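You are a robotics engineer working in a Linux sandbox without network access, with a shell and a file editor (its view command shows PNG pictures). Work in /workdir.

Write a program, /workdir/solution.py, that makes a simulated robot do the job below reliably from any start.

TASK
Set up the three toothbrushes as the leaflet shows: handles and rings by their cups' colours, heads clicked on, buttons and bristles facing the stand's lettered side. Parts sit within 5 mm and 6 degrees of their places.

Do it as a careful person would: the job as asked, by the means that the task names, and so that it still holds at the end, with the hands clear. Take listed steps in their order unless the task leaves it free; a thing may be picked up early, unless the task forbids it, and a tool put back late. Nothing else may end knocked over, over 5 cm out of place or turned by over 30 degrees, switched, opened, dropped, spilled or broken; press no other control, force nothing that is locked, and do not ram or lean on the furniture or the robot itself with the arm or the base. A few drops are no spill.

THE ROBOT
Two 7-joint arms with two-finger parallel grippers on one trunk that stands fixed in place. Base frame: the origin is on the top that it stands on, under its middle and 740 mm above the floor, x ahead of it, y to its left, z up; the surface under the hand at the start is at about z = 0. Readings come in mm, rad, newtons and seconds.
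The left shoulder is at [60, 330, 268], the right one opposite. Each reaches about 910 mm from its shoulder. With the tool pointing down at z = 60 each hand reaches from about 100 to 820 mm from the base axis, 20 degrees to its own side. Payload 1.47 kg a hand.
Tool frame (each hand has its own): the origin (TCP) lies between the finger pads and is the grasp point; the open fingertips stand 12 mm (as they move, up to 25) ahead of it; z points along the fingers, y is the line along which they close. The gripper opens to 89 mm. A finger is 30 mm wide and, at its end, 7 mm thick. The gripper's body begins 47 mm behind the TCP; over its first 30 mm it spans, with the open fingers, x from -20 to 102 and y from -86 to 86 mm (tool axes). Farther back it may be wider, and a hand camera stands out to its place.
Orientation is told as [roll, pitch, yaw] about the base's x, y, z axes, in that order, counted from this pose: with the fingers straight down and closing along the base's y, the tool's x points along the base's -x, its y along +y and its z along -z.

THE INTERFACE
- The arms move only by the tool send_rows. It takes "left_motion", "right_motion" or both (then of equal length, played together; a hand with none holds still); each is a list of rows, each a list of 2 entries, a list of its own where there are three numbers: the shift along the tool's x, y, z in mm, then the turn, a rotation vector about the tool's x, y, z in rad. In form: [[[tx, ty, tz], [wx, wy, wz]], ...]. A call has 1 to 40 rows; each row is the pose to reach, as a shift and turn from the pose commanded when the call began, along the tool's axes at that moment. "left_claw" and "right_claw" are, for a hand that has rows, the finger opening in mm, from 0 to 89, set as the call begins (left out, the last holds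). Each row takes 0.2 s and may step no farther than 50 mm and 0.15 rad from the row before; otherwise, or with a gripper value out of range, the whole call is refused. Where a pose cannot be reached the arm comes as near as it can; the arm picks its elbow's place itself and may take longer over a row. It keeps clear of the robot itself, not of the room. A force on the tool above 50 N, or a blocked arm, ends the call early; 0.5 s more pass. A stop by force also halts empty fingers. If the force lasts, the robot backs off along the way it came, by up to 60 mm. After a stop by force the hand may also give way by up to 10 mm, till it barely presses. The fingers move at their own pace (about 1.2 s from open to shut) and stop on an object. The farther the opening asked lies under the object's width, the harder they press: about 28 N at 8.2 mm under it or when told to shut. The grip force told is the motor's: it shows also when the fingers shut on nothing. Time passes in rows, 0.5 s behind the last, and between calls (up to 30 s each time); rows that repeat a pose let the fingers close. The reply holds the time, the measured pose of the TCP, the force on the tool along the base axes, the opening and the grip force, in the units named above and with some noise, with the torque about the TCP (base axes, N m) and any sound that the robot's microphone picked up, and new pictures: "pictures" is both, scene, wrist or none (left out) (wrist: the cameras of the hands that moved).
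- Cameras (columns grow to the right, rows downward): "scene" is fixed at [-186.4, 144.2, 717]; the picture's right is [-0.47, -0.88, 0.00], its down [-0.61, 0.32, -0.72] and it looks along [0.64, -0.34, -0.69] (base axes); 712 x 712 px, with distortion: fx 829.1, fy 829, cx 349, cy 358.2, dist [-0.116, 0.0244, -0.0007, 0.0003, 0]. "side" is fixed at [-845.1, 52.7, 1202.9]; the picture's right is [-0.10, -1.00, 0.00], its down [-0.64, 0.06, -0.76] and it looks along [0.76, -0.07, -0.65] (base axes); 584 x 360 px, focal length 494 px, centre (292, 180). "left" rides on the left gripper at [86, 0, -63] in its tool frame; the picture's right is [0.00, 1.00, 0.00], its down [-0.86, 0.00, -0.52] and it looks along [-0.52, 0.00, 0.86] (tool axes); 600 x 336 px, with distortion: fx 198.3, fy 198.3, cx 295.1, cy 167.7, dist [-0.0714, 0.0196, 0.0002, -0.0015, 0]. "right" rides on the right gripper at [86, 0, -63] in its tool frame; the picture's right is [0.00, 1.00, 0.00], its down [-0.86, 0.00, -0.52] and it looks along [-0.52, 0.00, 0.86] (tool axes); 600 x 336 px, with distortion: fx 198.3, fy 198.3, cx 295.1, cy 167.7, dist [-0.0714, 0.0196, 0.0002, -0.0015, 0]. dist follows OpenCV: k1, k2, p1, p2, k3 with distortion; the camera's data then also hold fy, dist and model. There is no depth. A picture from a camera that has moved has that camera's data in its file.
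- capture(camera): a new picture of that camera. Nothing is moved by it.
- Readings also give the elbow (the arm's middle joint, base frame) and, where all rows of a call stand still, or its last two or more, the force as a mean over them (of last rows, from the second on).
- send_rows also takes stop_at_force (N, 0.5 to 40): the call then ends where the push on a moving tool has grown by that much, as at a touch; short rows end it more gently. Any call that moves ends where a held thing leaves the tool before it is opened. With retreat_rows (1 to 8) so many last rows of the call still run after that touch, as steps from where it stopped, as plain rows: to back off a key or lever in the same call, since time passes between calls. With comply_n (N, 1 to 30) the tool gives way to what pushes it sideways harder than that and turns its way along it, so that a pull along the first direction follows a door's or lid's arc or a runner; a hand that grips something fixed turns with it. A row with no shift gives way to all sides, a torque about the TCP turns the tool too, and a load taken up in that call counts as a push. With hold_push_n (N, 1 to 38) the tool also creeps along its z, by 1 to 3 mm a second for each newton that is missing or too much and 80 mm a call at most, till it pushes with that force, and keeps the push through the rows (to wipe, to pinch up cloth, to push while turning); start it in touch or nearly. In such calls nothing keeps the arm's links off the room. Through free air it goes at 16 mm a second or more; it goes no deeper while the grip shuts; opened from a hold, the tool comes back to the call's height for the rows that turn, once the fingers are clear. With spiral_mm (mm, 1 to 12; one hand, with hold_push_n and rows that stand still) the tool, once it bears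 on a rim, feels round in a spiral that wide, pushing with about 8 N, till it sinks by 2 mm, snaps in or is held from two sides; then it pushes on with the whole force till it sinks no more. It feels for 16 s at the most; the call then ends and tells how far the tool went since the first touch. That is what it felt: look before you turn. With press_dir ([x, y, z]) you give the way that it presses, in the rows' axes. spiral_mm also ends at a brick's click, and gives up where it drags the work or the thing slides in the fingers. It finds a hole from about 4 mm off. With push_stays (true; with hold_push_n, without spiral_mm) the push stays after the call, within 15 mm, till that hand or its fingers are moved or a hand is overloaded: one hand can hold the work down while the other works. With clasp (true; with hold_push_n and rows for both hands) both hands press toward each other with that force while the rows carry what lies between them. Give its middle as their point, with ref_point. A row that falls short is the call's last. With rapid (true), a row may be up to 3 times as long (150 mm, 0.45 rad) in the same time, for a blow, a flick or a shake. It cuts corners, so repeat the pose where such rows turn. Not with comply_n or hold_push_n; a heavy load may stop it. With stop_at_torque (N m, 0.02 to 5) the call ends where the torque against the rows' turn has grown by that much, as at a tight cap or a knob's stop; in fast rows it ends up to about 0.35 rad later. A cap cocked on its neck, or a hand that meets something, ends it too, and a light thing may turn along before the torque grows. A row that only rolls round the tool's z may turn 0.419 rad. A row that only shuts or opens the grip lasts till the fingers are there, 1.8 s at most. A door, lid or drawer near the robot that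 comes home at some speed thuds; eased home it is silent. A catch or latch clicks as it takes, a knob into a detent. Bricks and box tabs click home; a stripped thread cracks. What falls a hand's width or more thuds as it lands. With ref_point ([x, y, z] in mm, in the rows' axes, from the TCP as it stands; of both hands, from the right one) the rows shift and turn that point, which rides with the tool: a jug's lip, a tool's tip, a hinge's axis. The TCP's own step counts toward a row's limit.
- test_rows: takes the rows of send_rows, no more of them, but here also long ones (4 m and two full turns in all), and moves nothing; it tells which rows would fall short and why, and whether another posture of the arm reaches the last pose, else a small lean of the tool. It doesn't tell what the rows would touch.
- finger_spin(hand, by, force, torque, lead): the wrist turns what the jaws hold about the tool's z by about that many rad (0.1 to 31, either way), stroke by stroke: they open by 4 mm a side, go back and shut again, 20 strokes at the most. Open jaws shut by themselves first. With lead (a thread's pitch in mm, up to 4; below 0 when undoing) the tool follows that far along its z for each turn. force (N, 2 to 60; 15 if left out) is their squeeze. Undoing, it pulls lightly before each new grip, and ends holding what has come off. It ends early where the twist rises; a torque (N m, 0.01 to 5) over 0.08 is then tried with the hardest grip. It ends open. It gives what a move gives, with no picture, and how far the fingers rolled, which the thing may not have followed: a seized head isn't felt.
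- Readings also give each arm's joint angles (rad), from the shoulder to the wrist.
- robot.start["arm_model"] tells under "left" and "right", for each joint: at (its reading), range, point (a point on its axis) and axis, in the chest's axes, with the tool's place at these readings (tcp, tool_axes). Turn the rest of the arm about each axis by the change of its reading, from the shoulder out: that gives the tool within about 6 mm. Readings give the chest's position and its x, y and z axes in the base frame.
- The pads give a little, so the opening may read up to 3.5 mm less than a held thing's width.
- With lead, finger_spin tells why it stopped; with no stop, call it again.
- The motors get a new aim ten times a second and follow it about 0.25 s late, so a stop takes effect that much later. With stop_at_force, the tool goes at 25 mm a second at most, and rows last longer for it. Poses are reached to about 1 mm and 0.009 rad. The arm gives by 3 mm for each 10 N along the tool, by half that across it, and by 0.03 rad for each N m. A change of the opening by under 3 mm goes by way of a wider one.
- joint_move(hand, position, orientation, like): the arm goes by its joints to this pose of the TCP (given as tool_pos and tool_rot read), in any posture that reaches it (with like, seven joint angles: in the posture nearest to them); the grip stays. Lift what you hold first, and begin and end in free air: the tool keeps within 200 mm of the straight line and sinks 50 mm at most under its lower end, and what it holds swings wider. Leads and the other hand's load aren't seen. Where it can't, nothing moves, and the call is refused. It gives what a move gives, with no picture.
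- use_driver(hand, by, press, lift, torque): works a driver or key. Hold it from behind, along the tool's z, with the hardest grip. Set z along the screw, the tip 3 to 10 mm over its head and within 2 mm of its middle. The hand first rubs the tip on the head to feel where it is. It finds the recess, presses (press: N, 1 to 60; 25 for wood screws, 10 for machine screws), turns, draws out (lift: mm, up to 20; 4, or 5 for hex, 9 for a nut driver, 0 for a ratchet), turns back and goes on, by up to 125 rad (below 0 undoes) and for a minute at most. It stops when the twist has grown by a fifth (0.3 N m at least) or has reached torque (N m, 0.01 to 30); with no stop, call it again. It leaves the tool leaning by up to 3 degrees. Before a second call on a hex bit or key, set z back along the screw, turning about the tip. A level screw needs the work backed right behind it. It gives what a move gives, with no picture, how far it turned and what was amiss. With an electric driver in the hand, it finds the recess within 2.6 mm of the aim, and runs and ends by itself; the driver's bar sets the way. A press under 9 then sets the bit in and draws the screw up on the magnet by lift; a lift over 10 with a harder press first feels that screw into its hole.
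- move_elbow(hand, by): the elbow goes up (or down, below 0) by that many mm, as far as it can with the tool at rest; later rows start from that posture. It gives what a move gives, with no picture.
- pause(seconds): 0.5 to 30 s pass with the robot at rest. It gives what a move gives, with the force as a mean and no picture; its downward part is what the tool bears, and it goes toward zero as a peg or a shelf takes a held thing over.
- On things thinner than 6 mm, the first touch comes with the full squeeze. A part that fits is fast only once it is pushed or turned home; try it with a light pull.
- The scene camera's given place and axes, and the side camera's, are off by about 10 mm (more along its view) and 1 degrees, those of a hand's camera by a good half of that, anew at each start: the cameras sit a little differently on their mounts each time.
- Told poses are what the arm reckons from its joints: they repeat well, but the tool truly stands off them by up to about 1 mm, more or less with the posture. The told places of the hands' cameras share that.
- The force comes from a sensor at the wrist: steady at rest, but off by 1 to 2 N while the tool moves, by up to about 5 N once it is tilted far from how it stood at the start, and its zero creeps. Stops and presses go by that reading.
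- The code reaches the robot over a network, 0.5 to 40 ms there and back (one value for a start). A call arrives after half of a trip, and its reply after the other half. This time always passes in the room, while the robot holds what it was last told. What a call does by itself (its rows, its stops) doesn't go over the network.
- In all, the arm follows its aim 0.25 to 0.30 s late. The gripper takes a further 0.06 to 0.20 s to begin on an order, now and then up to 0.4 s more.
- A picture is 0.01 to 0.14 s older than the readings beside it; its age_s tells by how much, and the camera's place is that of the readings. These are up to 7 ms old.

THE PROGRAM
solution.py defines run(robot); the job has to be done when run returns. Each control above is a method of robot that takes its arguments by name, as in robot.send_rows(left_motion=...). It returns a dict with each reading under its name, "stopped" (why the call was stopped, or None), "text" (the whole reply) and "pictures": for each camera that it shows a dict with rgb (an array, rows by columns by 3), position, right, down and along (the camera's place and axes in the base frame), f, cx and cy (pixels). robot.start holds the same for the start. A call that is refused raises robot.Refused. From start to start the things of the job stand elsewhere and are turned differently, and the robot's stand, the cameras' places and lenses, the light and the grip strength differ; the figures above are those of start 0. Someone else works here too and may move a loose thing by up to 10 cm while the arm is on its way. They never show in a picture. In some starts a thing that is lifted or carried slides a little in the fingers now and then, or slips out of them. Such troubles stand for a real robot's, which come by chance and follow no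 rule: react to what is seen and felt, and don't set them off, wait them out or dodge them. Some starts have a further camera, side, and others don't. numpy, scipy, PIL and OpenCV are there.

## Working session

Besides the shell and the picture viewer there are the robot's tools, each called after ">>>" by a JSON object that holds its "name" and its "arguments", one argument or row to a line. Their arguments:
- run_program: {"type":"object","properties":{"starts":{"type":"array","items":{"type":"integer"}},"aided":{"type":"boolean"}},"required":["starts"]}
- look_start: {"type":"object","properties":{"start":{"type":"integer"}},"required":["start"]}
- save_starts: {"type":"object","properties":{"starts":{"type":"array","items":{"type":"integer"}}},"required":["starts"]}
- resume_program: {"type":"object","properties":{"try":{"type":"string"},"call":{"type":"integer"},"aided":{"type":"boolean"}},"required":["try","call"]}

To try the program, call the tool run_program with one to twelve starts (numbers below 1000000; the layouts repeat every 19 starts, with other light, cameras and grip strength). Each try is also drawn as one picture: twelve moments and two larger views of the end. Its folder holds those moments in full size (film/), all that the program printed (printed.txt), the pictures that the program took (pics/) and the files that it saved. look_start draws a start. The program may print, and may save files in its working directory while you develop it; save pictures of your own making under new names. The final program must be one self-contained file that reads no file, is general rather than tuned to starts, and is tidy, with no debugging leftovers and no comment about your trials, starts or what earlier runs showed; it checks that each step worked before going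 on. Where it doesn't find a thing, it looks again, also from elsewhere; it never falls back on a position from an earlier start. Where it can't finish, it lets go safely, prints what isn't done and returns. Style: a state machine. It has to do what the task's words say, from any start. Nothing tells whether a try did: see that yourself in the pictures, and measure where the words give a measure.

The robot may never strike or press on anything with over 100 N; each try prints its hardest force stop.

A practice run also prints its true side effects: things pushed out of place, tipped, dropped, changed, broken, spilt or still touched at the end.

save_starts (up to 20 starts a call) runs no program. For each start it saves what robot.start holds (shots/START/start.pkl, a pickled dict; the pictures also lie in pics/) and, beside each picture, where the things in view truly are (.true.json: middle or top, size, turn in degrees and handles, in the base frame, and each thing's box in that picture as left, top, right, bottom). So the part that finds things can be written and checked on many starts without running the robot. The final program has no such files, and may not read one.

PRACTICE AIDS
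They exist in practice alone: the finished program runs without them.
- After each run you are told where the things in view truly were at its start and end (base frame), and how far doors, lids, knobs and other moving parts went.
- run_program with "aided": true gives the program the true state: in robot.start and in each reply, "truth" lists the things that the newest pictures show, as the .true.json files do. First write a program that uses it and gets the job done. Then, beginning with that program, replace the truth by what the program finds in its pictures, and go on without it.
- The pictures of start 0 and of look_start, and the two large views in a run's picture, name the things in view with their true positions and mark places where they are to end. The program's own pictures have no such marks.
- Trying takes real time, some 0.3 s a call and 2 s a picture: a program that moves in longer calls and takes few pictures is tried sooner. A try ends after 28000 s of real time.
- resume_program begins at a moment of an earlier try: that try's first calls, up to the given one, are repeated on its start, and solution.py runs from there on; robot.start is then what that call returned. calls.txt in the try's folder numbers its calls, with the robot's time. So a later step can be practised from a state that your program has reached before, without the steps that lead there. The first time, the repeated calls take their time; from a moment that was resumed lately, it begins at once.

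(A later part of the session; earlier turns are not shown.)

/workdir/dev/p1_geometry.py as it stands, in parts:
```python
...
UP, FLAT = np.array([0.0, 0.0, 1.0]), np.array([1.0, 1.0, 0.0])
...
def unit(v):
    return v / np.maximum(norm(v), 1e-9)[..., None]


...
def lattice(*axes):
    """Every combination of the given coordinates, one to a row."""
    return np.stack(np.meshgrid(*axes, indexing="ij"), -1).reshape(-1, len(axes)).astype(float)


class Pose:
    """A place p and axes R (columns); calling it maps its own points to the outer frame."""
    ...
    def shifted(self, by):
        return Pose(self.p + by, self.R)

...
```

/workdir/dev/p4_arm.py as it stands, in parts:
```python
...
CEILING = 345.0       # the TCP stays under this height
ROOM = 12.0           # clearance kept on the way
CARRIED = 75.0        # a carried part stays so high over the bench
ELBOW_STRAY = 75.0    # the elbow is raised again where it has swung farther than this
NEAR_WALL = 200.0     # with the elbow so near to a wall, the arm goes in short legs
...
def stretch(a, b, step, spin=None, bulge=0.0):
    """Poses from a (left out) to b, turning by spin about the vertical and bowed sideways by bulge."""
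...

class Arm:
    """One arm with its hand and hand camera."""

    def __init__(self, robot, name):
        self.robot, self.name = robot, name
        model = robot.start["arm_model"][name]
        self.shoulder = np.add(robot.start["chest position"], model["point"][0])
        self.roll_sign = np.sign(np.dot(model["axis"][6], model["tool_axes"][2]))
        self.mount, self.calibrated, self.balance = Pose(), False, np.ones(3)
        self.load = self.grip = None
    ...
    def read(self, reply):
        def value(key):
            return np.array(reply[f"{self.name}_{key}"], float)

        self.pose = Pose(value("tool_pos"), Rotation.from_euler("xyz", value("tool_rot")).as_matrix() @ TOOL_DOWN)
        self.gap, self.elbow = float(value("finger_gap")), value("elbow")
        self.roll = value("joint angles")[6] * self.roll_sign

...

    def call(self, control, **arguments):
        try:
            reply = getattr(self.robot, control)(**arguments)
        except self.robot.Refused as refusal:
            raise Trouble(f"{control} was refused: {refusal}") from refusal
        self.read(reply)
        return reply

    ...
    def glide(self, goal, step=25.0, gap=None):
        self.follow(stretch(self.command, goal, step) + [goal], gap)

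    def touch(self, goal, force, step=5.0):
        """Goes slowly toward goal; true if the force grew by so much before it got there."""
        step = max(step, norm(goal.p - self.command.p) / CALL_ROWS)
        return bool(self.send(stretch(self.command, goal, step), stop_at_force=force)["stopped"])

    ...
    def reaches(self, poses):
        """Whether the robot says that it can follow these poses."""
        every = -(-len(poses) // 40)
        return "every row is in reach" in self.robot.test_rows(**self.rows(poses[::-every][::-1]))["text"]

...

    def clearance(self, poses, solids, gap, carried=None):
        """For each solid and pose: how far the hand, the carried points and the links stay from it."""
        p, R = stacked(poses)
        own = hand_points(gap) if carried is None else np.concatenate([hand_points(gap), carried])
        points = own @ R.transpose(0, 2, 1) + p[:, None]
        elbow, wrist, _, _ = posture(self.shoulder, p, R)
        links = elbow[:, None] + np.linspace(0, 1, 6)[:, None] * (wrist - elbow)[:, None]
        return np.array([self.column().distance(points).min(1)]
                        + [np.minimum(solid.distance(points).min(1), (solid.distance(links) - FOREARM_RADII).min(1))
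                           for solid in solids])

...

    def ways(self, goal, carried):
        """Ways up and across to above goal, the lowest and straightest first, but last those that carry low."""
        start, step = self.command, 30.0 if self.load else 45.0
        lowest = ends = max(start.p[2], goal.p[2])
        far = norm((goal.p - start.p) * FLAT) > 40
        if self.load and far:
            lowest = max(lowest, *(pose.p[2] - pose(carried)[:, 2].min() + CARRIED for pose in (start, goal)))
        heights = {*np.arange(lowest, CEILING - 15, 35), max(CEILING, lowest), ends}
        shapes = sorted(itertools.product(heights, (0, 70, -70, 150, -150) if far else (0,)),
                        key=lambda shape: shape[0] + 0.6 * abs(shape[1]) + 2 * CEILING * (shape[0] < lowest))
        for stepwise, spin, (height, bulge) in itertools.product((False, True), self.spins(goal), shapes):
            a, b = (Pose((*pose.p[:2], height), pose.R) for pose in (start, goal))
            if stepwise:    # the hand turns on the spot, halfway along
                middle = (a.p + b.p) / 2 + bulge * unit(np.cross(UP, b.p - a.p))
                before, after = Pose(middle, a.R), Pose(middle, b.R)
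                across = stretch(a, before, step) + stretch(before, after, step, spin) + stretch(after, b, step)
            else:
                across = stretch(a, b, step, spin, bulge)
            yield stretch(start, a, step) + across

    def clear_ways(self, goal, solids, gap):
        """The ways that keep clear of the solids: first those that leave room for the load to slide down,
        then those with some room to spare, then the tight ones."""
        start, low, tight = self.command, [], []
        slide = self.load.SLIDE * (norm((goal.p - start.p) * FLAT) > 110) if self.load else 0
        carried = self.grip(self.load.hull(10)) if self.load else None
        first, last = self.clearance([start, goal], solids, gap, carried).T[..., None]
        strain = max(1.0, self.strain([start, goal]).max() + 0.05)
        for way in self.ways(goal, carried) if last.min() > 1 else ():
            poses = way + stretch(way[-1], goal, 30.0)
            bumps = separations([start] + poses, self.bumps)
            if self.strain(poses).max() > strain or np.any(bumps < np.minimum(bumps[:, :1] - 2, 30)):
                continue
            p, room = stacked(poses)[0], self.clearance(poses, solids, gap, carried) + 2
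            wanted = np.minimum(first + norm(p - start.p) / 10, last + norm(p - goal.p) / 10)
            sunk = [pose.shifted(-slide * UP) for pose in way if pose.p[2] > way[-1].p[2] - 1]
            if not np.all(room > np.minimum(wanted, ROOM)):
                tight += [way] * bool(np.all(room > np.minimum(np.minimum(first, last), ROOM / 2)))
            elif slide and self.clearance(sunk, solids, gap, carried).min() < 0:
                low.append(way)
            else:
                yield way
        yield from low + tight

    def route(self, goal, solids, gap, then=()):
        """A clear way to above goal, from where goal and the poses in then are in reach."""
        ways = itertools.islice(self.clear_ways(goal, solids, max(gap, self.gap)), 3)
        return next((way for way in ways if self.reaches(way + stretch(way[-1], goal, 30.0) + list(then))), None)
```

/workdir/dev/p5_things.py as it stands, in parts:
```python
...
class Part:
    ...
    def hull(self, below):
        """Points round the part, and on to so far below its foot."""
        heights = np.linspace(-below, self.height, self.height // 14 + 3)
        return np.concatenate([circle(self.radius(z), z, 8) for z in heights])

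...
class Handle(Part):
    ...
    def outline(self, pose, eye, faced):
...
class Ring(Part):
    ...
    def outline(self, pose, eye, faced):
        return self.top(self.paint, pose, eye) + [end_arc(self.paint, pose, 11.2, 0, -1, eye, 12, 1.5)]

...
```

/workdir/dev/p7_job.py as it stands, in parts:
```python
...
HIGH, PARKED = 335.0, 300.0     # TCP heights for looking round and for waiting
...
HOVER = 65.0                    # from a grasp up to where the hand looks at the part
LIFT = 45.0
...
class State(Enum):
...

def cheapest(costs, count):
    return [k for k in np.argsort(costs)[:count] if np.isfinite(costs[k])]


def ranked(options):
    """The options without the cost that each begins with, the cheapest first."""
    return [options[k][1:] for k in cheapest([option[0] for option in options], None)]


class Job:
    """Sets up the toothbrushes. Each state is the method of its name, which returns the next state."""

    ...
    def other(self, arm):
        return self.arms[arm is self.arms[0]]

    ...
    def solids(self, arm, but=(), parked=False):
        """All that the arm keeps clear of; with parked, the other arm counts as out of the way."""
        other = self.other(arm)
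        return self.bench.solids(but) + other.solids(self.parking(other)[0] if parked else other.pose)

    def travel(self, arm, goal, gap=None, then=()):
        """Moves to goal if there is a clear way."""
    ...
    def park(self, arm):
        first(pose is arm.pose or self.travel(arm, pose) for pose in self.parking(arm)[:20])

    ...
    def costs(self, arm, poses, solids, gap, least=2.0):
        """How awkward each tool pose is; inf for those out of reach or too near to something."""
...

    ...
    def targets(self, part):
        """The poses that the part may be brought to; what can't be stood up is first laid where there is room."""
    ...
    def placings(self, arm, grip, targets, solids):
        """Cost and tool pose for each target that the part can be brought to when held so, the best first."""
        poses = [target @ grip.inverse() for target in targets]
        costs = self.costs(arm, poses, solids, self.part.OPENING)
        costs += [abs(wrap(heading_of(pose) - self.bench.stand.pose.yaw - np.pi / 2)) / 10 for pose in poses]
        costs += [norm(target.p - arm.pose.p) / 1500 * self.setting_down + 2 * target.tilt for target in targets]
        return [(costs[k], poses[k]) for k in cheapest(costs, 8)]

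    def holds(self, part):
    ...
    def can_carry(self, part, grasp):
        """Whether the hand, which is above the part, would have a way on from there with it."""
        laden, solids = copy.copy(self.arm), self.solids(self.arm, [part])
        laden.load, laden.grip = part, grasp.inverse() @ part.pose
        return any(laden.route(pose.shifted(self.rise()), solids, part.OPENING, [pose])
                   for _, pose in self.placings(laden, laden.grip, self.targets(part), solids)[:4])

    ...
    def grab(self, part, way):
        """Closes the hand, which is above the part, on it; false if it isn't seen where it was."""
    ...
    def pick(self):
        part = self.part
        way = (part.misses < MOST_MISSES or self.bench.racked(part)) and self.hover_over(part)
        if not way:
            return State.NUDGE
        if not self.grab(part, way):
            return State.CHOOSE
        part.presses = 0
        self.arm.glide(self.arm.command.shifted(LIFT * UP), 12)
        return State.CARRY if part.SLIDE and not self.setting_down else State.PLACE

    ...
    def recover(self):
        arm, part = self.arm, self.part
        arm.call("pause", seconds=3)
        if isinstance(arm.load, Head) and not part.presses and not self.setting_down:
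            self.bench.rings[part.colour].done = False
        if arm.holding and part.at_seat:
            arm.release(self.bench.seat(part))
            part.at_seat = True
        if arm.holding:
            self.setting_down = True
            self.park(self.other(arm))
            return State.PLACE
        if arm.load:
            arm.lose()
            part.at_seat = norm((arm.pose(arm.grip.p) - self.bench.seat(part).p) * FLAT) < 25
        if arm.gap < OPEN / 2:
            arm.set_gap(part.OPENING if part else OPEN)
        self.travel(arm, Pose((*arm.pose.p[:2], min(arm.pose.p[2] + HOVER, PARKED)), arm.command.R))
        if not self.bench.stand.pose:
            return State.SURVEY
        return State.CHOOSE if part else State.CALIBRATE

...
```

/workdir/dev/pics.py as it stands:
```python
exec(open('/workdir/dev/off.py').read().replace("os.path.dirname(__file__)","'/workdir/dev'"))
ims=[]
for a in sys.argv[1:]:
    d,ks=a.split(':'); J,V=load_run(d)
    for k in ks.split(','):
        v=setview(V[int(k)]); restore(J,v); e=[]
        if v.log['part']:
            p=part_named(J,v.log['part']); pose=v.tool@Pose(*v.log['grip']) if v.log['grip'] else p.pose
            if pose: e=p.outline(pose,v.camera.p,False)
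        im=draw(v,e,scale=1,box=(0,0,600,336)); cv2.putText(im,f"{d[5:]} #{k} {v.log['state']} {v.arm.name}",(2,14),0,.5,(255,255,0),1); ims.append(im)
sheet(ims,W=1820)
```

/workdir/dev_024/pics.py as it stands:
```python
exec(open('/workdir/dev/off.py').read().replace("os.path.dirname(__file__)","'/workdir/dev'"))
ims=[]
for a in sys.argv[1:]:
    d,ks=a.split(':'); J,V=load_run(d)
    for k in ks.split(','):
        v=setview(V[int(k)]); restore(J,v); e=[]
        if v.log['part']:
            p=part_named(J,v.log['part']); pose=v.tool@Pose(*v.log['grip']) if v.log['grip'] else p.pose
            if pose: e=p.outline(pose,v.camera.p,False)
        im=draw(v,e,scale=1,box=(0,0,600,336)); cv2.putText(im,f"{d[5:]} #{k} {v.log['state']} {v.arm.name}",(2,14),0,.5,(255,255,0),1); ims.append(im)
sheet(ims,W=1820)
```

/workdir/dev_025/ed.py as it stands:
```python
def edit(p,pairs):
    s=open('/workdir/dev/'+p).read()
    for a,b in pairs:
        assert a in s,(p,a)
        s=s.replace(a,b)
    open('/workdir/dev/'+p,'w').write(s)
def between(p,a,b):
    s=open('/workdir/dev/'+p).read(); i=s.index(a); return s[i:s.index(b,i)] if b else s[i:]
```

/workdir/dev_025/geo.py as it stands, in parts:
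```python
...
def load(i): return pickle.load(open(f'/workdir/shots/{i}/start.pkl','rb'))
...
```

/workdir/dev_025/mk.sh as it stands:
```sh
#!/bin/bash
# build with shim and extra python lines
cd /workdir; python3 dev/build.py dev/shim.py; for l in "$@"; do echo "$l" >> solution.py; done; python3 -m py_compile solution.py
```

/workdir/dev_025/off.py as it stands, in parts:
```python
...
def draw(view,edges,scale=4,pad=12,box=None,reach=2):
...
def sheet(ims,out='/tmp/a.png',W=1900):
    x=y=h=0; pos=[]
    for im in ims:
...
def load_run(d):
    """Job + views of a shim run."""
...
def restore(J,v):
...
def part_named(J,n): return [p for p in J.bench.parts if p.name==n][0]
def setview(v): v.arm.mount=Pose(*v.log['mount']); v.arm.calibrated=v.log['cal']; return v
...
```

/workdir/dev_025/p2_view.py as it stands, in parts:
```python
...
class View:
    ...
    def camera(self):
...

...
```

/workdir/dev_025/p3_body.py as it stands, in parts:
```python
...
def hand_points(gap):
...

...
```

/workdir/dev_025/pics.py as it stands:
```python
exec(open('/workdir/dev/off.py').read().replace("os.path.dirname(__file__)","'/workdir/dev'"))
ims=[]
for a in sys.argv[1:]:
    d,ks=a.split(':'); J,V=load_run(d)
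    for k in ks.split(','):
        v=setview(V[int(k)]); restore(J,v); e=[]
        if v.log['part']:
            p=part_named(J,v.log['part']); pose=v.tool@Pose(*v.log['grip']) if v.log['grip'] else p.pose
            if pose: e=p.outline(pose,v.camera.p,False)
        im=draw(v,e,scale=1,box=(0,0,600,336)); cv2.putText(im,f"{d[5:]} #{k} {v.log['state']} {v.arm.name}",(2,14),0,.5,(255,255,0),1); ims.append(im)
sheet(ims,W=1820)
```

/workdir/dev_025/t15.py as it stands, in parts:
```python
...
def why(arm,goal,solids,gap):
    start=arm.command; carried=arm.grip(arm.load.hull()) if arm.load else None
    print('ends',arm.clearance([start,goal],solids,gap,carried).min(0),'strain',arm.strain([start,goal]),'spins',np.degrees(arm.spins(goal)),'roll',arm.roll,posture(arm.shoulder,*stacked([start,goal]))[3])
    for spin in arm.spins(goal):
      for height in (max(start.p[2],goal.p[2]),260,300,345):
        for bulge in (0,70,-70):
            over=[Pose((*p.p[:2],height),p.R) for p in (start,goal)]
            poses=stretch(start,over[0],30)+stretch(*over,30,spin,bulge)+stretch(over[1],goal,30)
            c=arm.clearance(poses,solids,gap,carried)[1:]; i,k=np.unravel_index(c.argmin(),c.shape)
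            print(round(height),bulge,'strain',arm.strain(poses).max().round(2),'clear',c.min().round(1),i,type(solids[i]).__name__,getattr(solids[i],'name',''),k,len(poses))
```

```bash
cd /workdir && grep -v '^\.\.\.\.' runs/027_start24/printed.txt | cut -c1-170 | head -90
```

```text
[0s/1] locate pink handle
    #0 pink handle LYING x1 a=0.81 at [70.7 62.4 67.3] err [ 7.7  1.4 13.3] yaw -15.6 tilt 51.0/59
    #1 pink handle LYING x2 a=0.71 at [75.8 81.1 41.1] err [ 12.8  20.1 -12.9] yaw 158.4 tilt 116.6/59
[361s/19] pick pink handle
    hover left ([-20.0, -55.0], 62.0) down roll 2.42 unreachable 0
    #2 pink handle LYING x3 a=0.52 at [76.1 81.  41.3] err [ 4.1 28.   0.3] yaw 166.8 tilt 116.0/70
    #3 pink handle LYING x3 a=0.51 at [76.2 81.1 41.3] err [ 4.2 28.1  0.3] yaw 166.8 tilt 115.9/70
    find [2, 3] [70.  51.2 47.9] err [-2.  -1.8  6.9] yaw -3.1 tilt 71.8/70
[402s/76] locate pink handle
    #4 pink handle LYING x1 a=0.87 at [72.2 61.7 54.6] err [ 0.2  8.7 13.6] yaw -3.6 tilt 57.9/70
    #5 pink handle LYING x2 a=0.78 at [86.7 89.5 26.3] err [ 13.7  37.5 -13.7] yaw 178.8 tilt 107.9/71
[423s/103] pick pink handle
    hover right ([160.0, 15.0], 62.0) down roll 0.56 unreachable 0
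    #6 pink handle LYING x3 a=0.52 at [86.1 87.1 27. ] err [ 6.1 42.1 15. ] yaw 173.3 tilt 107.8/91
    find [6] [94.5 77.3 30.9] err [14.5 32.3 18.9] yaw 177.1 tilt 79.7/91
[436s/125] locate pink handle
    #7 pink handle LYING x1 a=0.66 at [80.  42.6 14. ] err [-0.  -2.4  2. ] yaw 2.8 tilt 89.8/91
    #8 pink handle LYING x2 a=0.74 at [80.1 42.3 14.4] err [ 0.1 -2.7  2.4] yaw 1.5 tilt 91.2/91
[452s/141] pick pink handle
    hover right ([-20.0, 15.0], 62.0) down roll 0.47 unreachable 0
    #9 pink handle LYING x3 a=0.77 at [79.  42.7 14.5] err [-1.  -2.3  2.5] yaw 0.3 tilt 91.1/91
pick (pink handle): the right hand fell short of its aim
[469s/162] recover pink handle
[481s/181] place pink handle
place (pink handle): there is no way to its place
[481s/192] recover pink handle
[498s/213] place pink handle
place (pink handle): there is no way to its place
[498s/226] recover pink handle
[516s/247] place pink handle
place (pink handle): there is no way to its place
[516s/259] recover pink handle
[534s/275] place pink handle
place (pink handle): there is no way to its place
[534s/286] recover pink handle
[550s/306] place pink handle
place (pink handle): there is no way to its place
[550s/316] recover pink handle
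[566s/336] place pink handle
place (pink handle): there is no way to its place
[566s/345] recover pink handle
[580s/364] place pink handle
place (pink handle): there is no way to its place
[580s/373] recover pink handle
[580s/389] place pink handle
place (pink handle): there is no way to its place
[580s/400] recover pink handle
[580s/416] place pink handle
place (pink handle): there is no way to its place
[580s/424] recover pink handle
[580s/440] place pink handle
place (pink handle): there is no way to its place
[580s/448] recover pink handle
[580s/463] place pink handle
place (pink handle): there is no way to its place
[580s/472] finish pink handle
Not done: pink handle, teal handle, yellow ring, pink ring, teal ring, head for the yellow handle, head for the pink handle, head for the teal handle.
pictures 10 troubles 12 done 1 drops 0 tests 28 0 22 real 501
```

```bash
cd /workdir && cat > /tmp/d.py <<'EOF'
import pickle,numpy as np
np.set_printoptions(precision=1,suppress=True,linewidth=170)
E=pickle.load(open('runs/027_start24/elb.pkl','rb'))
for e in E:
    if 455<e[5]<500: print(e[0],np.array(e[1]),np.degrees(e[2]),np.array(e[3]),np.round(e[4],2),e[5])
EOF
python3 /tmp/d.py; grep -n '!' runs/027_start24/printed.txt | head; python3 dev/pics.py runs/027_start24:7,9; ls runs/027_start24 runs/027_start24/film
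```

```text
right [ 81.   54.9 149. ] [  -0.2  -16.  -132.4] [  66.8 -278.   561.1] [ 0.8 -0.   0.6  2.3  0.2  1.1  0.5] 457.1
right [81.1 56.1 95.6] [   0.   -15.1 -125.7] [  88.  -251.   554.1] [0.9 0.1 0.6 2.3 0.1 1.  0.5] 458.3
right [81.2 56.2 96.1] [   0.   -15.  -125.7] [  88.1 -251.9  554.1] [0.9 0.1 0.6 2.3 0.1 1.  0.5] 459.3
right [79.9 56.3 95.8] [   0.   -14.9 -126.7] [  88.1 -251.9  554.1] [0.9 0.1 0.6 2.3 0.1 1.  0.5] 461.3
right [80.5 56.5 30.8] [   0.   -15.  -126.7] [ 118.  -212.9  536. ] [ 0.9  0.3  0.6  2.4 -0.   0.8  0.6] 464.4
right [80.2 56.  30.7] [   0.   -15.  -126.6] [ 118.  -212.9  536. ] [ 0.9  0.3  0.6  2.4 -0.   0.8  0.6] 467.0
right [81.8 54.6 66.8] [   0.2  -15.1 -127. ] [ 101.2 -236.   548.1] [0.9 0.2 0.6 2.3 0.  0.9 0.5] 468.6
right [80.2 59.1 64. ] [   0.2  -15.1 -126.3] [ 103.9 -231.   545. ] [0.9 0.2 0.6 2.3 0.  0.9 0.5] 469.4
left [321.5 178.8 299.3] [   0.1    0.1 -156.5] [-65.9 359.1 535.9] [ 0.3 -0.6  0.2  2.4  0.1  1.4  0.8] 475.2
left [311.4 185.2 300.2] [   0.1    0.2 -133.4] [-83.9 347.1 527.8] [ 0.2 -0.7  0.2  2.4  0.1  1.4  1.2] 476.4
left [301.2 190.8 300.1] [   0.1    0.2 -110.7] [-100.1  335.1  519.2] [ 0.1 -0.7  0.3  2.4  0.2  1.4  1.5] 478.5
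left [293.9 194.5 300.1] [  0.   -0.1 -95.3] [-101.1  356.   517. ] [ 0.2 -0.8  0.2  2.5  0.1  1.4  1.8] 480.7
left [294.  194.5 300.2] [  0.   -0.1 -95.4] [-100.   355.8  518. ] [ 0.2 -0.8  0.2  2.5  0.1  1.4  1.8] 497.9
runs/027_start24:
calls.txt
elb.pkl
film
film.png
log.pkl
pics
printed.txt
snaps.pkl
solution.py
why.pkl

runs/027_start24/film:
00_348s.png
01_366s.png
02_386s.png
03_407s.png
04_430s.png
05_455s.png
06_515s.png
07_549s.png
08_579s.png
09_621s.png
10_654s.png
11_657s.png
```

View /workdir/runs/027_start24/film.png

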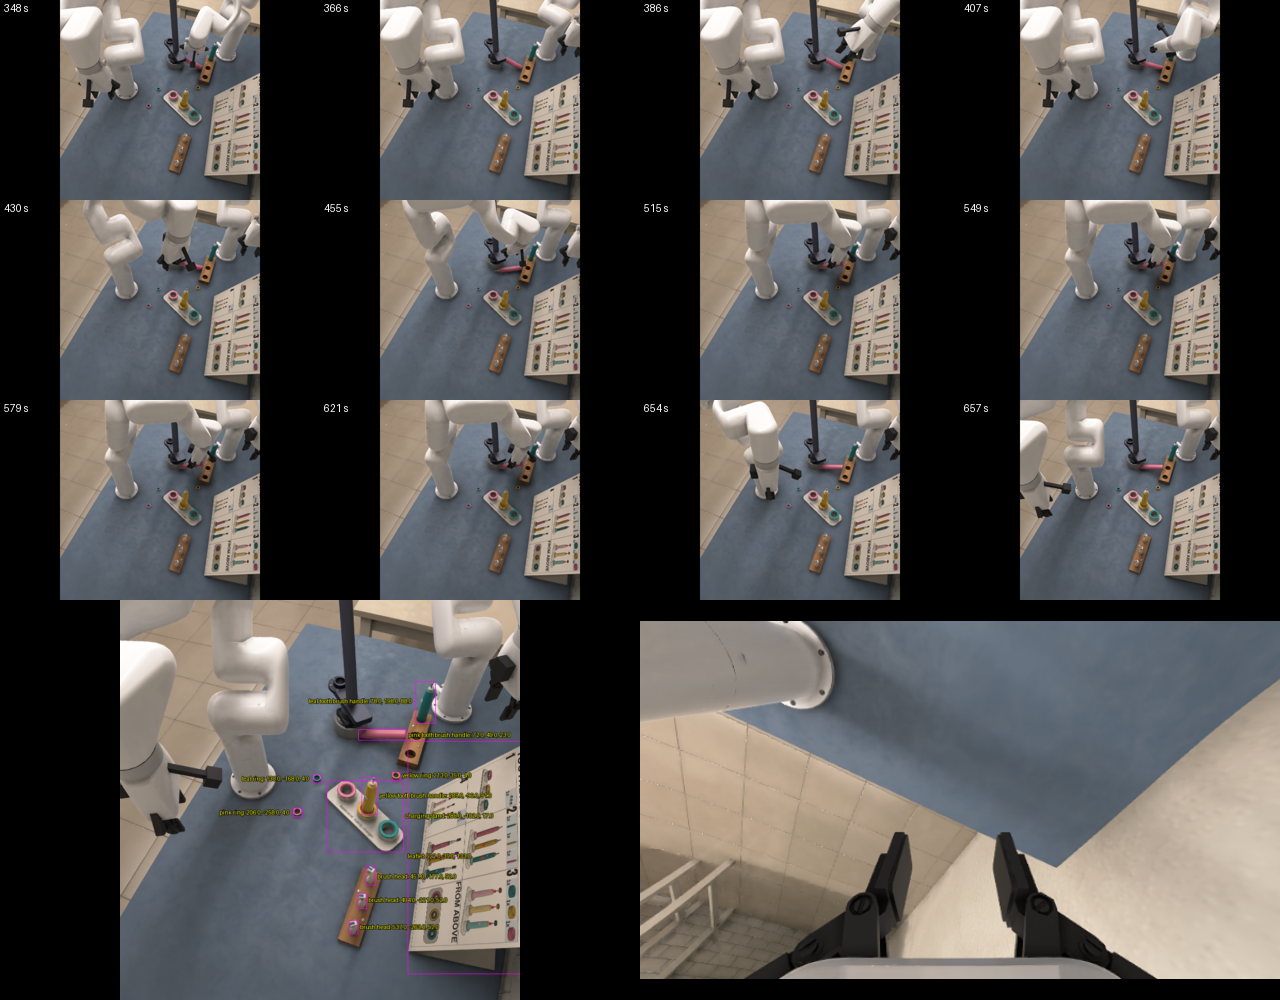

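```bash
cd /workdir && cat > /tmp/e4.py <<'EOF'
exec(open('/workdir/dev/ed.py').read())
edit('p4_arm.py',[
("""    def call(self, control, **arguments):
""","""    def carried(self):
        \"\"\"Points round the load in the tool frame, with a little room for it to slide.\"\"\"
        return self.grip(self.load.hull(10)) if self.load else np.zeros((0, 3))

    def call(self, control, **arguments):
"""),
("""        own = hand_points(gap) if carried is None else np.concatenate([hand_points(gap), carried])
        points = own @ R.transpose(0, 2, 1) + p[:, None]
""","""        points = np.concatenate([hand_points(gap), *[self.carried()] * laden]) @ R.transpose(0, 2, 1) + p[:, None]
"""),
("""    def clearance(self, poses, solids, gap, carried=None):
        \"\"\"For each solid and pose: how far the hand, the carried points and the links stay from it.\"\"\"""",
"""    def clearance(self, poses, solids, gap, laden=False):
        \"\"\"For each solid and pose: how far the hand and the links, and with laden the load, stay from it.\"\"\""""),
("    def ways(self, goal, carried):","    def ways(self, goal):"),
("pose(carried)[:, 2].min() + CARRIED","pose(self.carried())[:, 2].min() + CARRIED"),
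("""        carried = self.grip(self.load.hull(10)) if self.load else None
        first, last = self.clearance([start, goal], solids, gap, carried).T[..., None]
""","""        first, last = self.clearance([start, goal], solids, gap, True).T[..., None]
"""),
("self.ways(goal, carried) if","self.ways(goal) if"),
("self.clearance(poses, solids, gap, carried) + 2","self.clearance(poses, solids, gap, True) + 2"),
("self.clearance(sunk, solids, gap, carried).min()","self.clearance(sunk, solids, gap, True).min()"),
("""        return next((way for way in ways if self.reaches(way + stretch(way[-1], goal, 30.0) + list(then))), None)
""","""        return next((way for way in ways if self.reaches(way + stretch(way[-1], goal, 30.0) + list(then))), None)

    def draw_back(self, solids):
        \"\"\"Goes a little way up or aside, to where there is more room.\"\"\"
        options = []
        for step in DRAWN_BACK * unit(lattice((-1, 0, 1), (-1, 0, 1), (0.05, 1))):
            poses = [self.command.shifted(share * step) for share in np.linspace(0, 1, 6)]
            room, strain = self.clearance(poses, solids, self.gap, True), self.strain(poses)
            if np.all(room > np.minimum(room[:, :1] - 2, ROOM)) and strain.max() < max(1.0, strain[0] + 0.05):
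                options.append((-min(room[:, -1].min(), 50) - step[2] / 3, poses[-1]))
        for goal, in ranked(options):
            if goal.p[2] < CEILING and self.reaches([goal]):
                self.touch(goal, 8)
                break
"""),
("""ELBOW_STRAY =""","""DRAWN_BACK = 65.0     # a hand that is in trouble goes back by so much
ELBOW_STRAY ="""),
("""class Arm:
""","""def cheapest(costs, count):
    return [k for k in np.argsort(costs)[:count] if np.isfinite(costs[k])]


def ranked(options):
    \"\"\"The options without the cost that each begins with, the cheapest first.\"\"\"
    return [options[k][1:] for k in cheapest([option[0] for option in options], None)]


class Arm:
"""),
])
edit('p7_job.py',[
("""def cheapest(costs, count):
    return [k for k in np.argsort(costs)[:count] if np.isfinite(costs[k])]


def ranked(options):
    \"\"\"The options without the cost that each begins with, the cheapest first.\"\"\"
    return [options[k][1:] for k in cheapest([option[0] for option in options], None)]


""",""),
("""        return [(costs[k], poses[k]) for k in cheapest(costs, 8)]
""","""        flat = np.where([target.tilt > 1 for target in targets], costs, np.inf)
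        return [(costs[k], poses[k]) for k in dict.fromkeys(cheapest(costs, 6) + cheapest(flat, 4))]
"""),
("self.placings(laden, laden.grip, self.targets(part), solids)[:4])","self.placings(laden, laden.grip, self.targets(part), solids))"),
("""        if not self.grab(part, way):
            return State.CHOOSE
        part.presses = 0
        self.arm.glide(self.arm.command.shifted(LIFT * UP), 12)
""","""        lift = LIFT / 3 if part.lying else LIFT
        if not self.grab(part, way):
            return State.CHOOSE
        part.presses = 0
        self.arm.glide(self.arm.command.shifted(lift * UP), 12)
"""),
("""            self.setting_down = True
            self.park(self.other(arm))
""","""            self.setting_down = True
            arm.draw_back(self.solids(arm))
            self.park(self.other(arm))
"""),
("""        self.travel(arm, Pose((*arm.pose.p[:2], min(arm.pose.p[2] + HOVER, PARKED)), arm.command.R))
        if not self.bench.stand.pose:""","""        arm.draw_back(self.solids(arm))
        if not self.bench.stand.pose:"""),
])
EOF
python3 /tmp/e4.py; sed -i 's/carried=arm.grip(arm.load.hull()) if arm.load else None/carried=True/' dev/t15.py; bash dev/mk.sh "RESUME=('/workdir/runs/025_start24/snaps.pkl',0,5)" "UNTIL='teal handle'"
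```

```text
2095 lines
```

>>> {"name": "resume_program", "arguments": {
  "try": "025_start24",
  "call": 260,
  "aided": true
}}

```text
start 24: the program ran to its end; ended at 876 s after 343 calls; force stops 0; side effects: none; picture: runs/028_start24/film.png
truly, at the start (base frame, mm): charging stand middle [286.0, -102.0, 17.0], turned 17.0 degrees; pink toothbrush handle middle [127.0, 148.0, 88.0], turned -15.0 degrees; pink ring middle [206.0, -258.0, 4.0], turned -79.0 degrees; yellow toothbrush handle middle [177.0, 99.0, 88.0], turned -70.0 degrees; yellow ring middle [213.0, 35.0, 4.0], turned -40.0 degrees; teal toothbrush handle middle [78.0, 198.0, 88.0], turned -35.0 degrees; teal ring middle [130.0, -168.0, 4.0], turned 131.0 degrees; brush head middle [451.0, -177.0, 52.0], turned -65.0 degrees; brush head middle [494.0, -221.0, 52.0], turned -30.0 degrees; brush head middle [537.0, -263.0, 52.0], turned -10.0 degrees; leaflet middle [522.0, 35.0, 133.0], turned -38.0 degrees
truly, at the end (base frame, mm): charging stand middle [286.0, -102.0, 17.0], turned 17.0 degrees; pink toothbrush handle middle [212.0, -118.0, 91.0], turned 17.0 degrees; pink ring middle [206.0, -258.0, 4.0], turned -79.0 degrees; yellow toothbrush handle middle [285.0, -96.0, 91.0], turned 16.0 degrees; yellow ring middle [213.0, 35.0, 4.0], turned -40.0 degrees; teal toothbrush handle middle [357.0, -75.0, 91.0], turned 15.0 degrees; teal ring middle [130.0, -168.0, 4.0], turned 131.0 degrees; brush head middle [451.0, -177.0, 52.0], turned -65.0 degrees; brush head middle [494.0, -221.0, 52.0], turned -30.0 degrees; brush head middle [537.0, -263.0, 52.0], turned -10.0 degrees; leaflet middle [522.0, 35.0, 133.0], turned -38.0 degrees
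................................................................................................................................................................................................................................................................................................................................................................................................................................................................................................................................................................................................................................................................................................................................................................................................................................................................................................................................................................................................................................................................................................................................................................................................................................................................................................................................................................................................................................................................................................................................................................................................................................................................................................................................................................................................................................................................................................................................................................................................................................................................................................................................................................................................................................................................................................................................................................................................................................................................................................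......................................
pictures 35 troubles 2 done 3 drops 0 tests 69 0 56 real 675
```

```bash
cd /workdir && grep -v '^\.\.\.\.' runs/028_start24/printed.txt | cut -c1-150 | head -90
```

```text
[0s/2] locate pink handle
    #0 pink handle LYING x1 a=0.80 at [68.8 62.1 64.9] err [ 5.8  1.1 10.9] yaw -16.5 tilt 52.9/59
    #1 pink handle LYING x2 a=0.72 at [61.7 60.6 54.9] err [-1.3 -0.4  0.9] yaw -19.5 tilt 60.3/59
[362s/22] pick pink handle
    hover right ([160.0, -15.0], 35.0) down roll -2.48 unreachable 0
    #2 pink handle LYING x3 a=0.62 at [67.  59.9 59.6] err [-13.   13.9  47.6] yaw -15.4 tilt 56.8/91
pick (pink handle): the fingers didn't close on it
[390s/57] recover pink handle
[400s/67] locate pink handle
[400s/67] pick pink handle
    hover left None down roll -0.17 unreachable 0
[400s/83] nudge pink handle
    strokes 177 [('right', [57.0, -57.0, 0.0], True)]
[438s/118] search pink handle
    find [3, 4, 5] [75.7 80.5 13.9] err [ 6.7 28.5  1.9] yaw -179.2 tilt 88.7/91
[455s/137] locate pink handle
    #6 pink handle LYING x1 a=0.74 at [69.  51.3 13.9] err [ 0.  -0.7  1.9] yaw 1.9 tilt 89.9/91
    #7 pink handle LYING x2 a=0.73 at [69.1 50.9 14. ] err [ 0.1 -1.1  2. ] yaw 1.9 tilt 90.3/91
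[472s/156] pick pink handle
    hover right None down roll 2.16 unreachable 0
[472s/156] nudge pink handle
    strokes 156 [('right', [31.0, -74.0, 0.0], True)]
[495s/183] search pink handle
    find [8, 9, 10] [ 94.7 -21.7  14.6] err [-1.3 -1.7  2.6] yaw -0.4 tilt 91.5/91
[511s/202] locate pink handle
    #11 pink handle LYING x1 a=0.78 at [ 95.5 -21.6  13.9] err [-0.5 -1.6  1.9] yaw 1.0 tilt 90.4/91
    #12 pink handle LYING x2 a=0.84 at [ 95.5 -20.6  14.4] err [-0.5 -0.6  2.4] yaw 1.0 tilt 90.2/91
[542s/232] pick pink handle
    hover right ([0.0, 15.0], 12.0) down roll 0.15 unreachable 0
    #13 pink handle LYING x3 a=0.81 at [ 95.2 -20.7  14.4] err [-0.8 -0.7  2.4] yaw 0.7 tilt 90.6/91
[568s/262] place pink handle
place (pink handle): there is no way to its place
[568s/272] recover pink handle
[591s/306] place pink handle
    #14 pink handle GRIPPED a=0.84 d=[-0.4 -0.8 -1.2] err [-0.8 -0.2  2.3] yaw -0.1 tilt 89.3/91
    grip [0.8 0.8 1.1] [-0.7 -0.2 -0. ] err [-0.8 -0.2  2.3] yaw -0.1 tilt 89.3/91
    push True [0.8 0.2 0.2] gap 26.8
[618s/348] locate pink handle
    #15 pink handle LYING x1 a=0.78 at [ 350.3 -299.2   14. ] err [-0.7  0.8  2. ] yaw -0.5 tilt 91.1/91
    #16 pink handle LYING x2 a=0.77 at [ 350.5 -299.6   14.1] err [-0.5  0.4  2.1] yaw -0.9 tilt 90.6/91
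[630s/364] pick pink handle
    hover right ([0.0, -42.0], 62.0) down roll 2.32 unreachable 0
    #17 pink handle LYING x3 a=0.75 at [ 350.6 -299.4   14.2] err [-0.4  0.6  2.2] yaw -0.7 tilt 90.7/91
[658s/392] place pink handle
    #18 pink handle GRIPPED a=0.82 d=[-1.   0.6  0.1] err [ 0.1 -3.   1.2] yaw -12.0 tilt 0.4/2
    grip [-0.7  0.7  0.6] [-0.3 -0.1  0. ] err [ 0.1 -3.   1.2] yaw -12.0 tilt 0.4/2
    push True [0.5 0.5 1.8] gap 25.2
[675s/416] locate pink handle
    #19 pink handle STANDING a=0.98 d=[-0.6  0.3  0.1] err [-1.1 -1.1  0.1] yaw -12.0 tilt 0.5/0
    #19 pink handle STANDING+ a=0.96 d=[-0.1  0.2  0.1] err [-1.2 -1.   0.1] yaw -1.6 tilt 0.6/0
[688s/431] pick pink handle
    hover right ([20.0, -12.0], 130.0)  roll -2.45 unreachable 0
    #20 pink handle STANDING a=1.00 d=[-0.2  0.3  0.1] err [-1.1 -0.9  0.2] yaw -1.6 tilt 0.8/0
    #20 pink handle STANDING+ a=0.99 d=[-0.1 -0.1  0.1] err [-1.  -0.9  0.3] yaw -1.3 tilt 0.9/0
[701s/447] carry pink handle
    #21 pink handle GRIPPED+ a=0.96 d=[-0.6 -0.9 -0.1] err [-0.  -0.7  0.4] yaw -0.3 tilt 0.2/1
    grip [0.4 1.  0.1] [ 0.1 -0.1  0.2] err [-0.  -0.7  0.4] yaw -0.3 tilt 0.2/1
[715s/469] place pink handle
    #22 pink handle GRIPPED+ a=0.80 d=[-0.1  0.5 -0. ] err [-0.3 -0.8  0.2] yaw -1.3 tilt 0.2/1
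    grip [-0.4 -0.2 -0. ] [ 0.3 -0.   0.1] err [-0.3 -0.8  0.2] yaw -1.3 tilt 0.2/1
    push True [0.  0.2 0.5] gap 24.8
[734s/498] inspect pink handle
    #23 pink handle IN_CUP a=0.92 d=[-0.1  0.   0. ] err [-0.2 -0.3  0. ] yaw -0.5 tilt 0.2/0
    #23 pink handle IN_CUP+ a=0.94 d=[-0.1 -0.1  0. ] err [-0.2 -0.4  0. ] yaw -0.3 tilt 0.3/0
    seated True right askew [0.2, 0.2] True
[737s/503] locate teal handle
    #24 teal handle STANDING a=0.90 d=[-5.8  4.5 -0. ] err [-0.7  0.1  0. ] yaw -10.0 tilt 0.1/0
    #24 teal handle STANDING+ a=0.90 d=[-0.3  0.7 -0. ] err [-0.8  0.6 -0. ] yaw 2.9 tilt 0.2/0
[757s/523] pick teal handle
    hover left ([-90.0, -36.0], 130.0)  roll 2.72 unreachable 0
    #25 teal handle STANDING a=1.00 d=[ 0.3  0.9 -0. ] err [-0.5  1.1 -0. ] yaw 2.9 tilt 0.5/0
    #25 teal handle STANDING+ a=0.91 d=[-0.2  0.2 -0. ] err [-0.5  1.1 -0.1] yaw -48.6 tilt 0.6/0
[782s/549] locate teal handle
[782s/549] pick teal handle
    hover left ([-40.0, -36.0], 130.0)  roll 2.74 unreachable 0
    #26 teal handle STANDING a=1.00 d=[-0.1 -0.1 -0. ] err [-0.6  1.  -0.1] yaw -48.6 tilt 0.6/0
    #26 teal handle STANDING+ a=0.93 d=[-0.  0. -0.] err [-0.7  1.  -0.1] yaw -49.5 tilt 0.6/0
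[793s/562] carry teal handle
    #27 teal handle GRIPPED+ a=0.47 d=[-8.2 -7.1  0.6] err [-2.9 -3.6  0.3] yaw -49.5 tilt 4.7/1
    grip [0. 0. 0.] [0. 0. 0.] err [-0.1 -0.7  0. ] yaw -49.4 tilt 0.1/1
[800s/576] place teal handle
    #28 teal handle GRIPPED+ a=0.23 d=[ 2.  -2.8  0.1] err [ 1.1 -2.1  0.3] yaw -49.1 tilt 1.1/1
    grip [0. 0. 0.] [0. 0. 0.] err [-0.4 -1.   0.1] yaw -49.4 tilt 0.1/1
    push True [ 0.2 -0.   0. ] gap 25.2
[820s/602] inspect teal handle
    #29 teal handle IN_CUP a=0.77 d=[ 0.1  0.1 -0. ] err [ 0.9  0.1 -0. ] yaw -49.5 tilt 0.1/0
    #29 teal handle IN_CUP+ a=0.81 d=[ 0.  0. -0.] err [ 0.9  0.1 -0. ] yaw -2.2 tilt 0.1/0
    seated True left askew [47.3, 47.3] True
[825s/608] locate teal handle
    #30 teal handle STANDING a=0.88 d=[-0.9  0.7 -0. ] err [ 0.2  0.6 -0.1] yaw -2.2 tilt 0.3/0
```

```bash
cd /workdir && cat > /tmp/f.py <<'EOF'
exec(open('/workdir/dev/t15.py').read())
ims=[]
for d,ks,n in (('runs/028_start24',(25,26),'teal handle'),('runs/025_start24',(19,22),'pink handle')):
    J,V=load_run(d)
    for k in ks:
        v=setview(V[k]); restore(J,V[k+1] if n in V[k+1].log['parts'] else v); p=part_named(J,n)
        ims.append(draw(v,p.outline(p.pose,v.camera.p,True),5,25))
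sheet(ims)
EOF
python3 /tmp/f.py; sed -n 1,201p dev/p2_view.py | sed -n '/^PAINTS/,/^def end_arc/p' | head -130
```

```text
PAINTS = {"pink": ((305, 0.19, 45), (360, 1, 999)), "yellow": ((39, 0.36, 45), (75, 1, 999)),
          "teal": ((160, 0.25, 28), (195, 1, 999)), "blue": ((196, 0.47, 45), (235, 1, 999)),
          "wood": ((12, 0.38, 45), (38, 1, 999)), "bench": ((192, 0.17, 45), (235, 0.5, 190)),
          "white": ((0, 0, 105), (360, 0.17, 999)), "grey": ((0, 0, 60), (360, 0.24, 999))}


class View:
    """A picture of a hand camera, with the tool's pose and opening at that moment."""

    def __init__(self, picture, arm):
        self.arm, self.tool, self.gap = arm, arm.pose, arm.gap
        axes = np.column_stack([picture[k] for k in ("right", "down", "along")])
        self.told = Pose(picture["position"], Rotation.from_matrix(axes).as_matrix())
        self.focal = np.array([picture["f"], picture.get("fy", picture["f"])], float)
        self.centre = np.array([picture["cx"], picture["cy"]], float)
        self.dist = np.array(picture.get("dist", np.zeros(5)), float)
        rgb = cv2.GaussianBlur(picture["rgb"].astype(np.float32), (0, 0), 0.6)
        # Colours are balanced on the bench's top, which is what looks blue beside the palest things.
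        pale = rgb.min(2) * (rgb.max(2) < 250)
        red, green, blue = (rgb / np.median(rgb[pale >= np.percentile(pale, 97)], axis=0)).transpose(2, 0, 1)
        bench = (blue > 1.2 * red) & (blue > 1.03 * green) & (green > red) & (rgb[..., 1] > 45)
        if bench.mean() > 0.05:
            arm.balance = BENCH_RGB / np.median(rgb[bench], axis=0)
        self.rgb = rgb * arm.balance.astype(np.float32)
        self.hsv = cv2.cvtColor(self.rgb, cv2.COLOR_RGB2HSV)

    @property
    def camera(self):
        return self.told @ self.arm.mount

    def project(self, points):
        """Pixels of the points; those behind or far beside the camera fall outside the picture."""
        q = self.camera.local(points)
        x, y = np.moveaxis(np.clip(q[..., :2] / np.maximum(q[..., 2:], 1e-3), -3, 3), -1, 0)
        k1, k2, p1, p2, k3 = self.dist
        r2 = x * x + y * y
        gain = 1 + r2 * (k1 + r2 * (k2 + r2 * k3))
        uv = np.stack([x * gain + 2 * p1 * x * y + p2 * (r2 + 2 * x * x),
                       y * gain + 2 * p2 * x * y + p1 * (r2 + 2 * y * y)], -1)
        return np.where(q[..., 2:] > 1, uv * self.focal + self.centre, -1e3)

    def rays(self, pixels):
        matrix = np.array([[self.focal[0], 0, self.centre[0]], [0, self.focal[1], self.centre[1]], [0, 0, 1]])
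        xy = cv2.undistortPoints(pixels[:, None].astype(float), matrix, self.dist)[:, 0] if len(pixels) else pixels
        return unit(np.column_stack([xy, np.ones(len(xy))]) @ self.camera.R.T)

    def channel(self, name):
        if name == "white":
            return 2 * self.rgb.min(2) - self.rgb.max(2)
        return 400 * (self.rgb @ np.array(CHANNELS[name], np.float32)) / (self.rgb.sum(2) + 60)

    def paint(self, name):
        """1 where the picture has this paint, else 0."""
        return cv2.inRange(self.hsv, *PAINTS[name]).astype(np.float32) / 255

    def open_area(self):
        """1 where the hand's own fingers don't hide the scene."""
        area = np.ones(self.rgb.shape[:2], np.float32)
        for low, high in finger_boxes(self.gap):
            corners = self.project(self.tool(lattice(*zip(low, high))))
            cv2.fillConvexPoly(area, cv2.convexHull(np.round(corners).astype(np.int32)), 0)
        return area if self.arm.calibrated else cv2.erode(area, np.ones((31, 31)))

    def share(self, paint, points):
        """The share of each row of points that shows this paint; nan where many are hidden."""
        pixels = self.project(points)
        shown = sample(self.open_area(), pixels)
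        share = np.sum(sample(self.paint(paint), pixels) * shown, -1) / np.maximum(shown.sum(-1), 1e-3)
        return np.where(shown.mean(-1) > 0.7, share, np.nan)

    def painted(self, paint, z, most, allowed):
        """Up to so many allowed places on the level z that show this paint."""
        rays, eye = self.rays(np.argwhere(self.paint(paint) * self.open_area())[:, ::-1]), self.camera.p
        rays = rays[rays[:, 2] < -0.3]
        places = eye + rays * (z - eye[2]) / rays[:, 2:]
        places = places[::len(places) // 20000 + 1]
        places = places[allowed(places)]
        return places[::len(places) // most + 1]


def sample(image, pixels):
    """The image's values at the pixels; 0 outside."""
    flat = pixels.reshape(-1, 2).astype(np.float32)
    rows = np.pad(flat, ((0, 256 - len(flat) % 256), (0, 0))).reshape(-1, 256, 2)
    return cv2.remap(image, rows, None, cv2.INTER_LINEAR).ravel()[:len(flat)].reshape(pixels.shape[:-1])


class Edge:
    """A model's edge: points along it, and beside each a point on the side where the channel is high."""

    def __init__(self, channel, points, beside, valid=True):
        self.channel, self.points, self.beside = channel, points, beside
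        self.valid = np.broadcast_to(valid, len(points))


def around(pose, radius, z, angles):
    return pose(level(angles) * np.asarray(radius, float)[..., None] + np.asarray(z, float)[..., None] * UP)


def arc(channel, pose, radius, z, middle, half, count, hole=False, rise=0.0):
    """Part of a circle about the pose's z, painted inside (outside for a hole) and toward rise."""
    angles = middle + np.linspace(-half, half, count)
    return Edge(channel, around(pose, radius, z, angles),
                around(pose, radius + (0.5 if hole else -0.5), z + rise, angles))


def line(channel, pose, a, b, toward, count, valid=True):
    """A straight edge from a to b in the pose's frame, painted toward that side."""
    points = np.linspace(a, b, count)
    return Edge(channel, pose(points), pose(points + 0.5 * np.array(toward)), valid)


def flanks(channel, pose, profile, heights, eye):
    """The two sides of a turned body's outline; profile lists (z, radius)."""
    z, r = np.transpose(profile)
    radius = np.interp(heights, z, r)
    slope = np.interp(heights + 0.5, z, r) - np.interp(heights - 0.5, z, r)
    eye = pose.local(eye)
    cosine = (radius + slope * (eye[2] - heights)) / max(norm(eye[:2]), 1.0)
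    offset = np.arccos(np.clip(cosine, -0.99, 0.99))
    return [Edge(channel, around(pose, radius, heights, a), around(pose, radius - 0.5, heights, a),
                 np.abs(cosine) < 0.8) for a in (bearing(eye) + offset, bearing(eye) - offset)]


def end_arc(channel, pose, radius, z, outward, eye, count=12, half=1.25):
```

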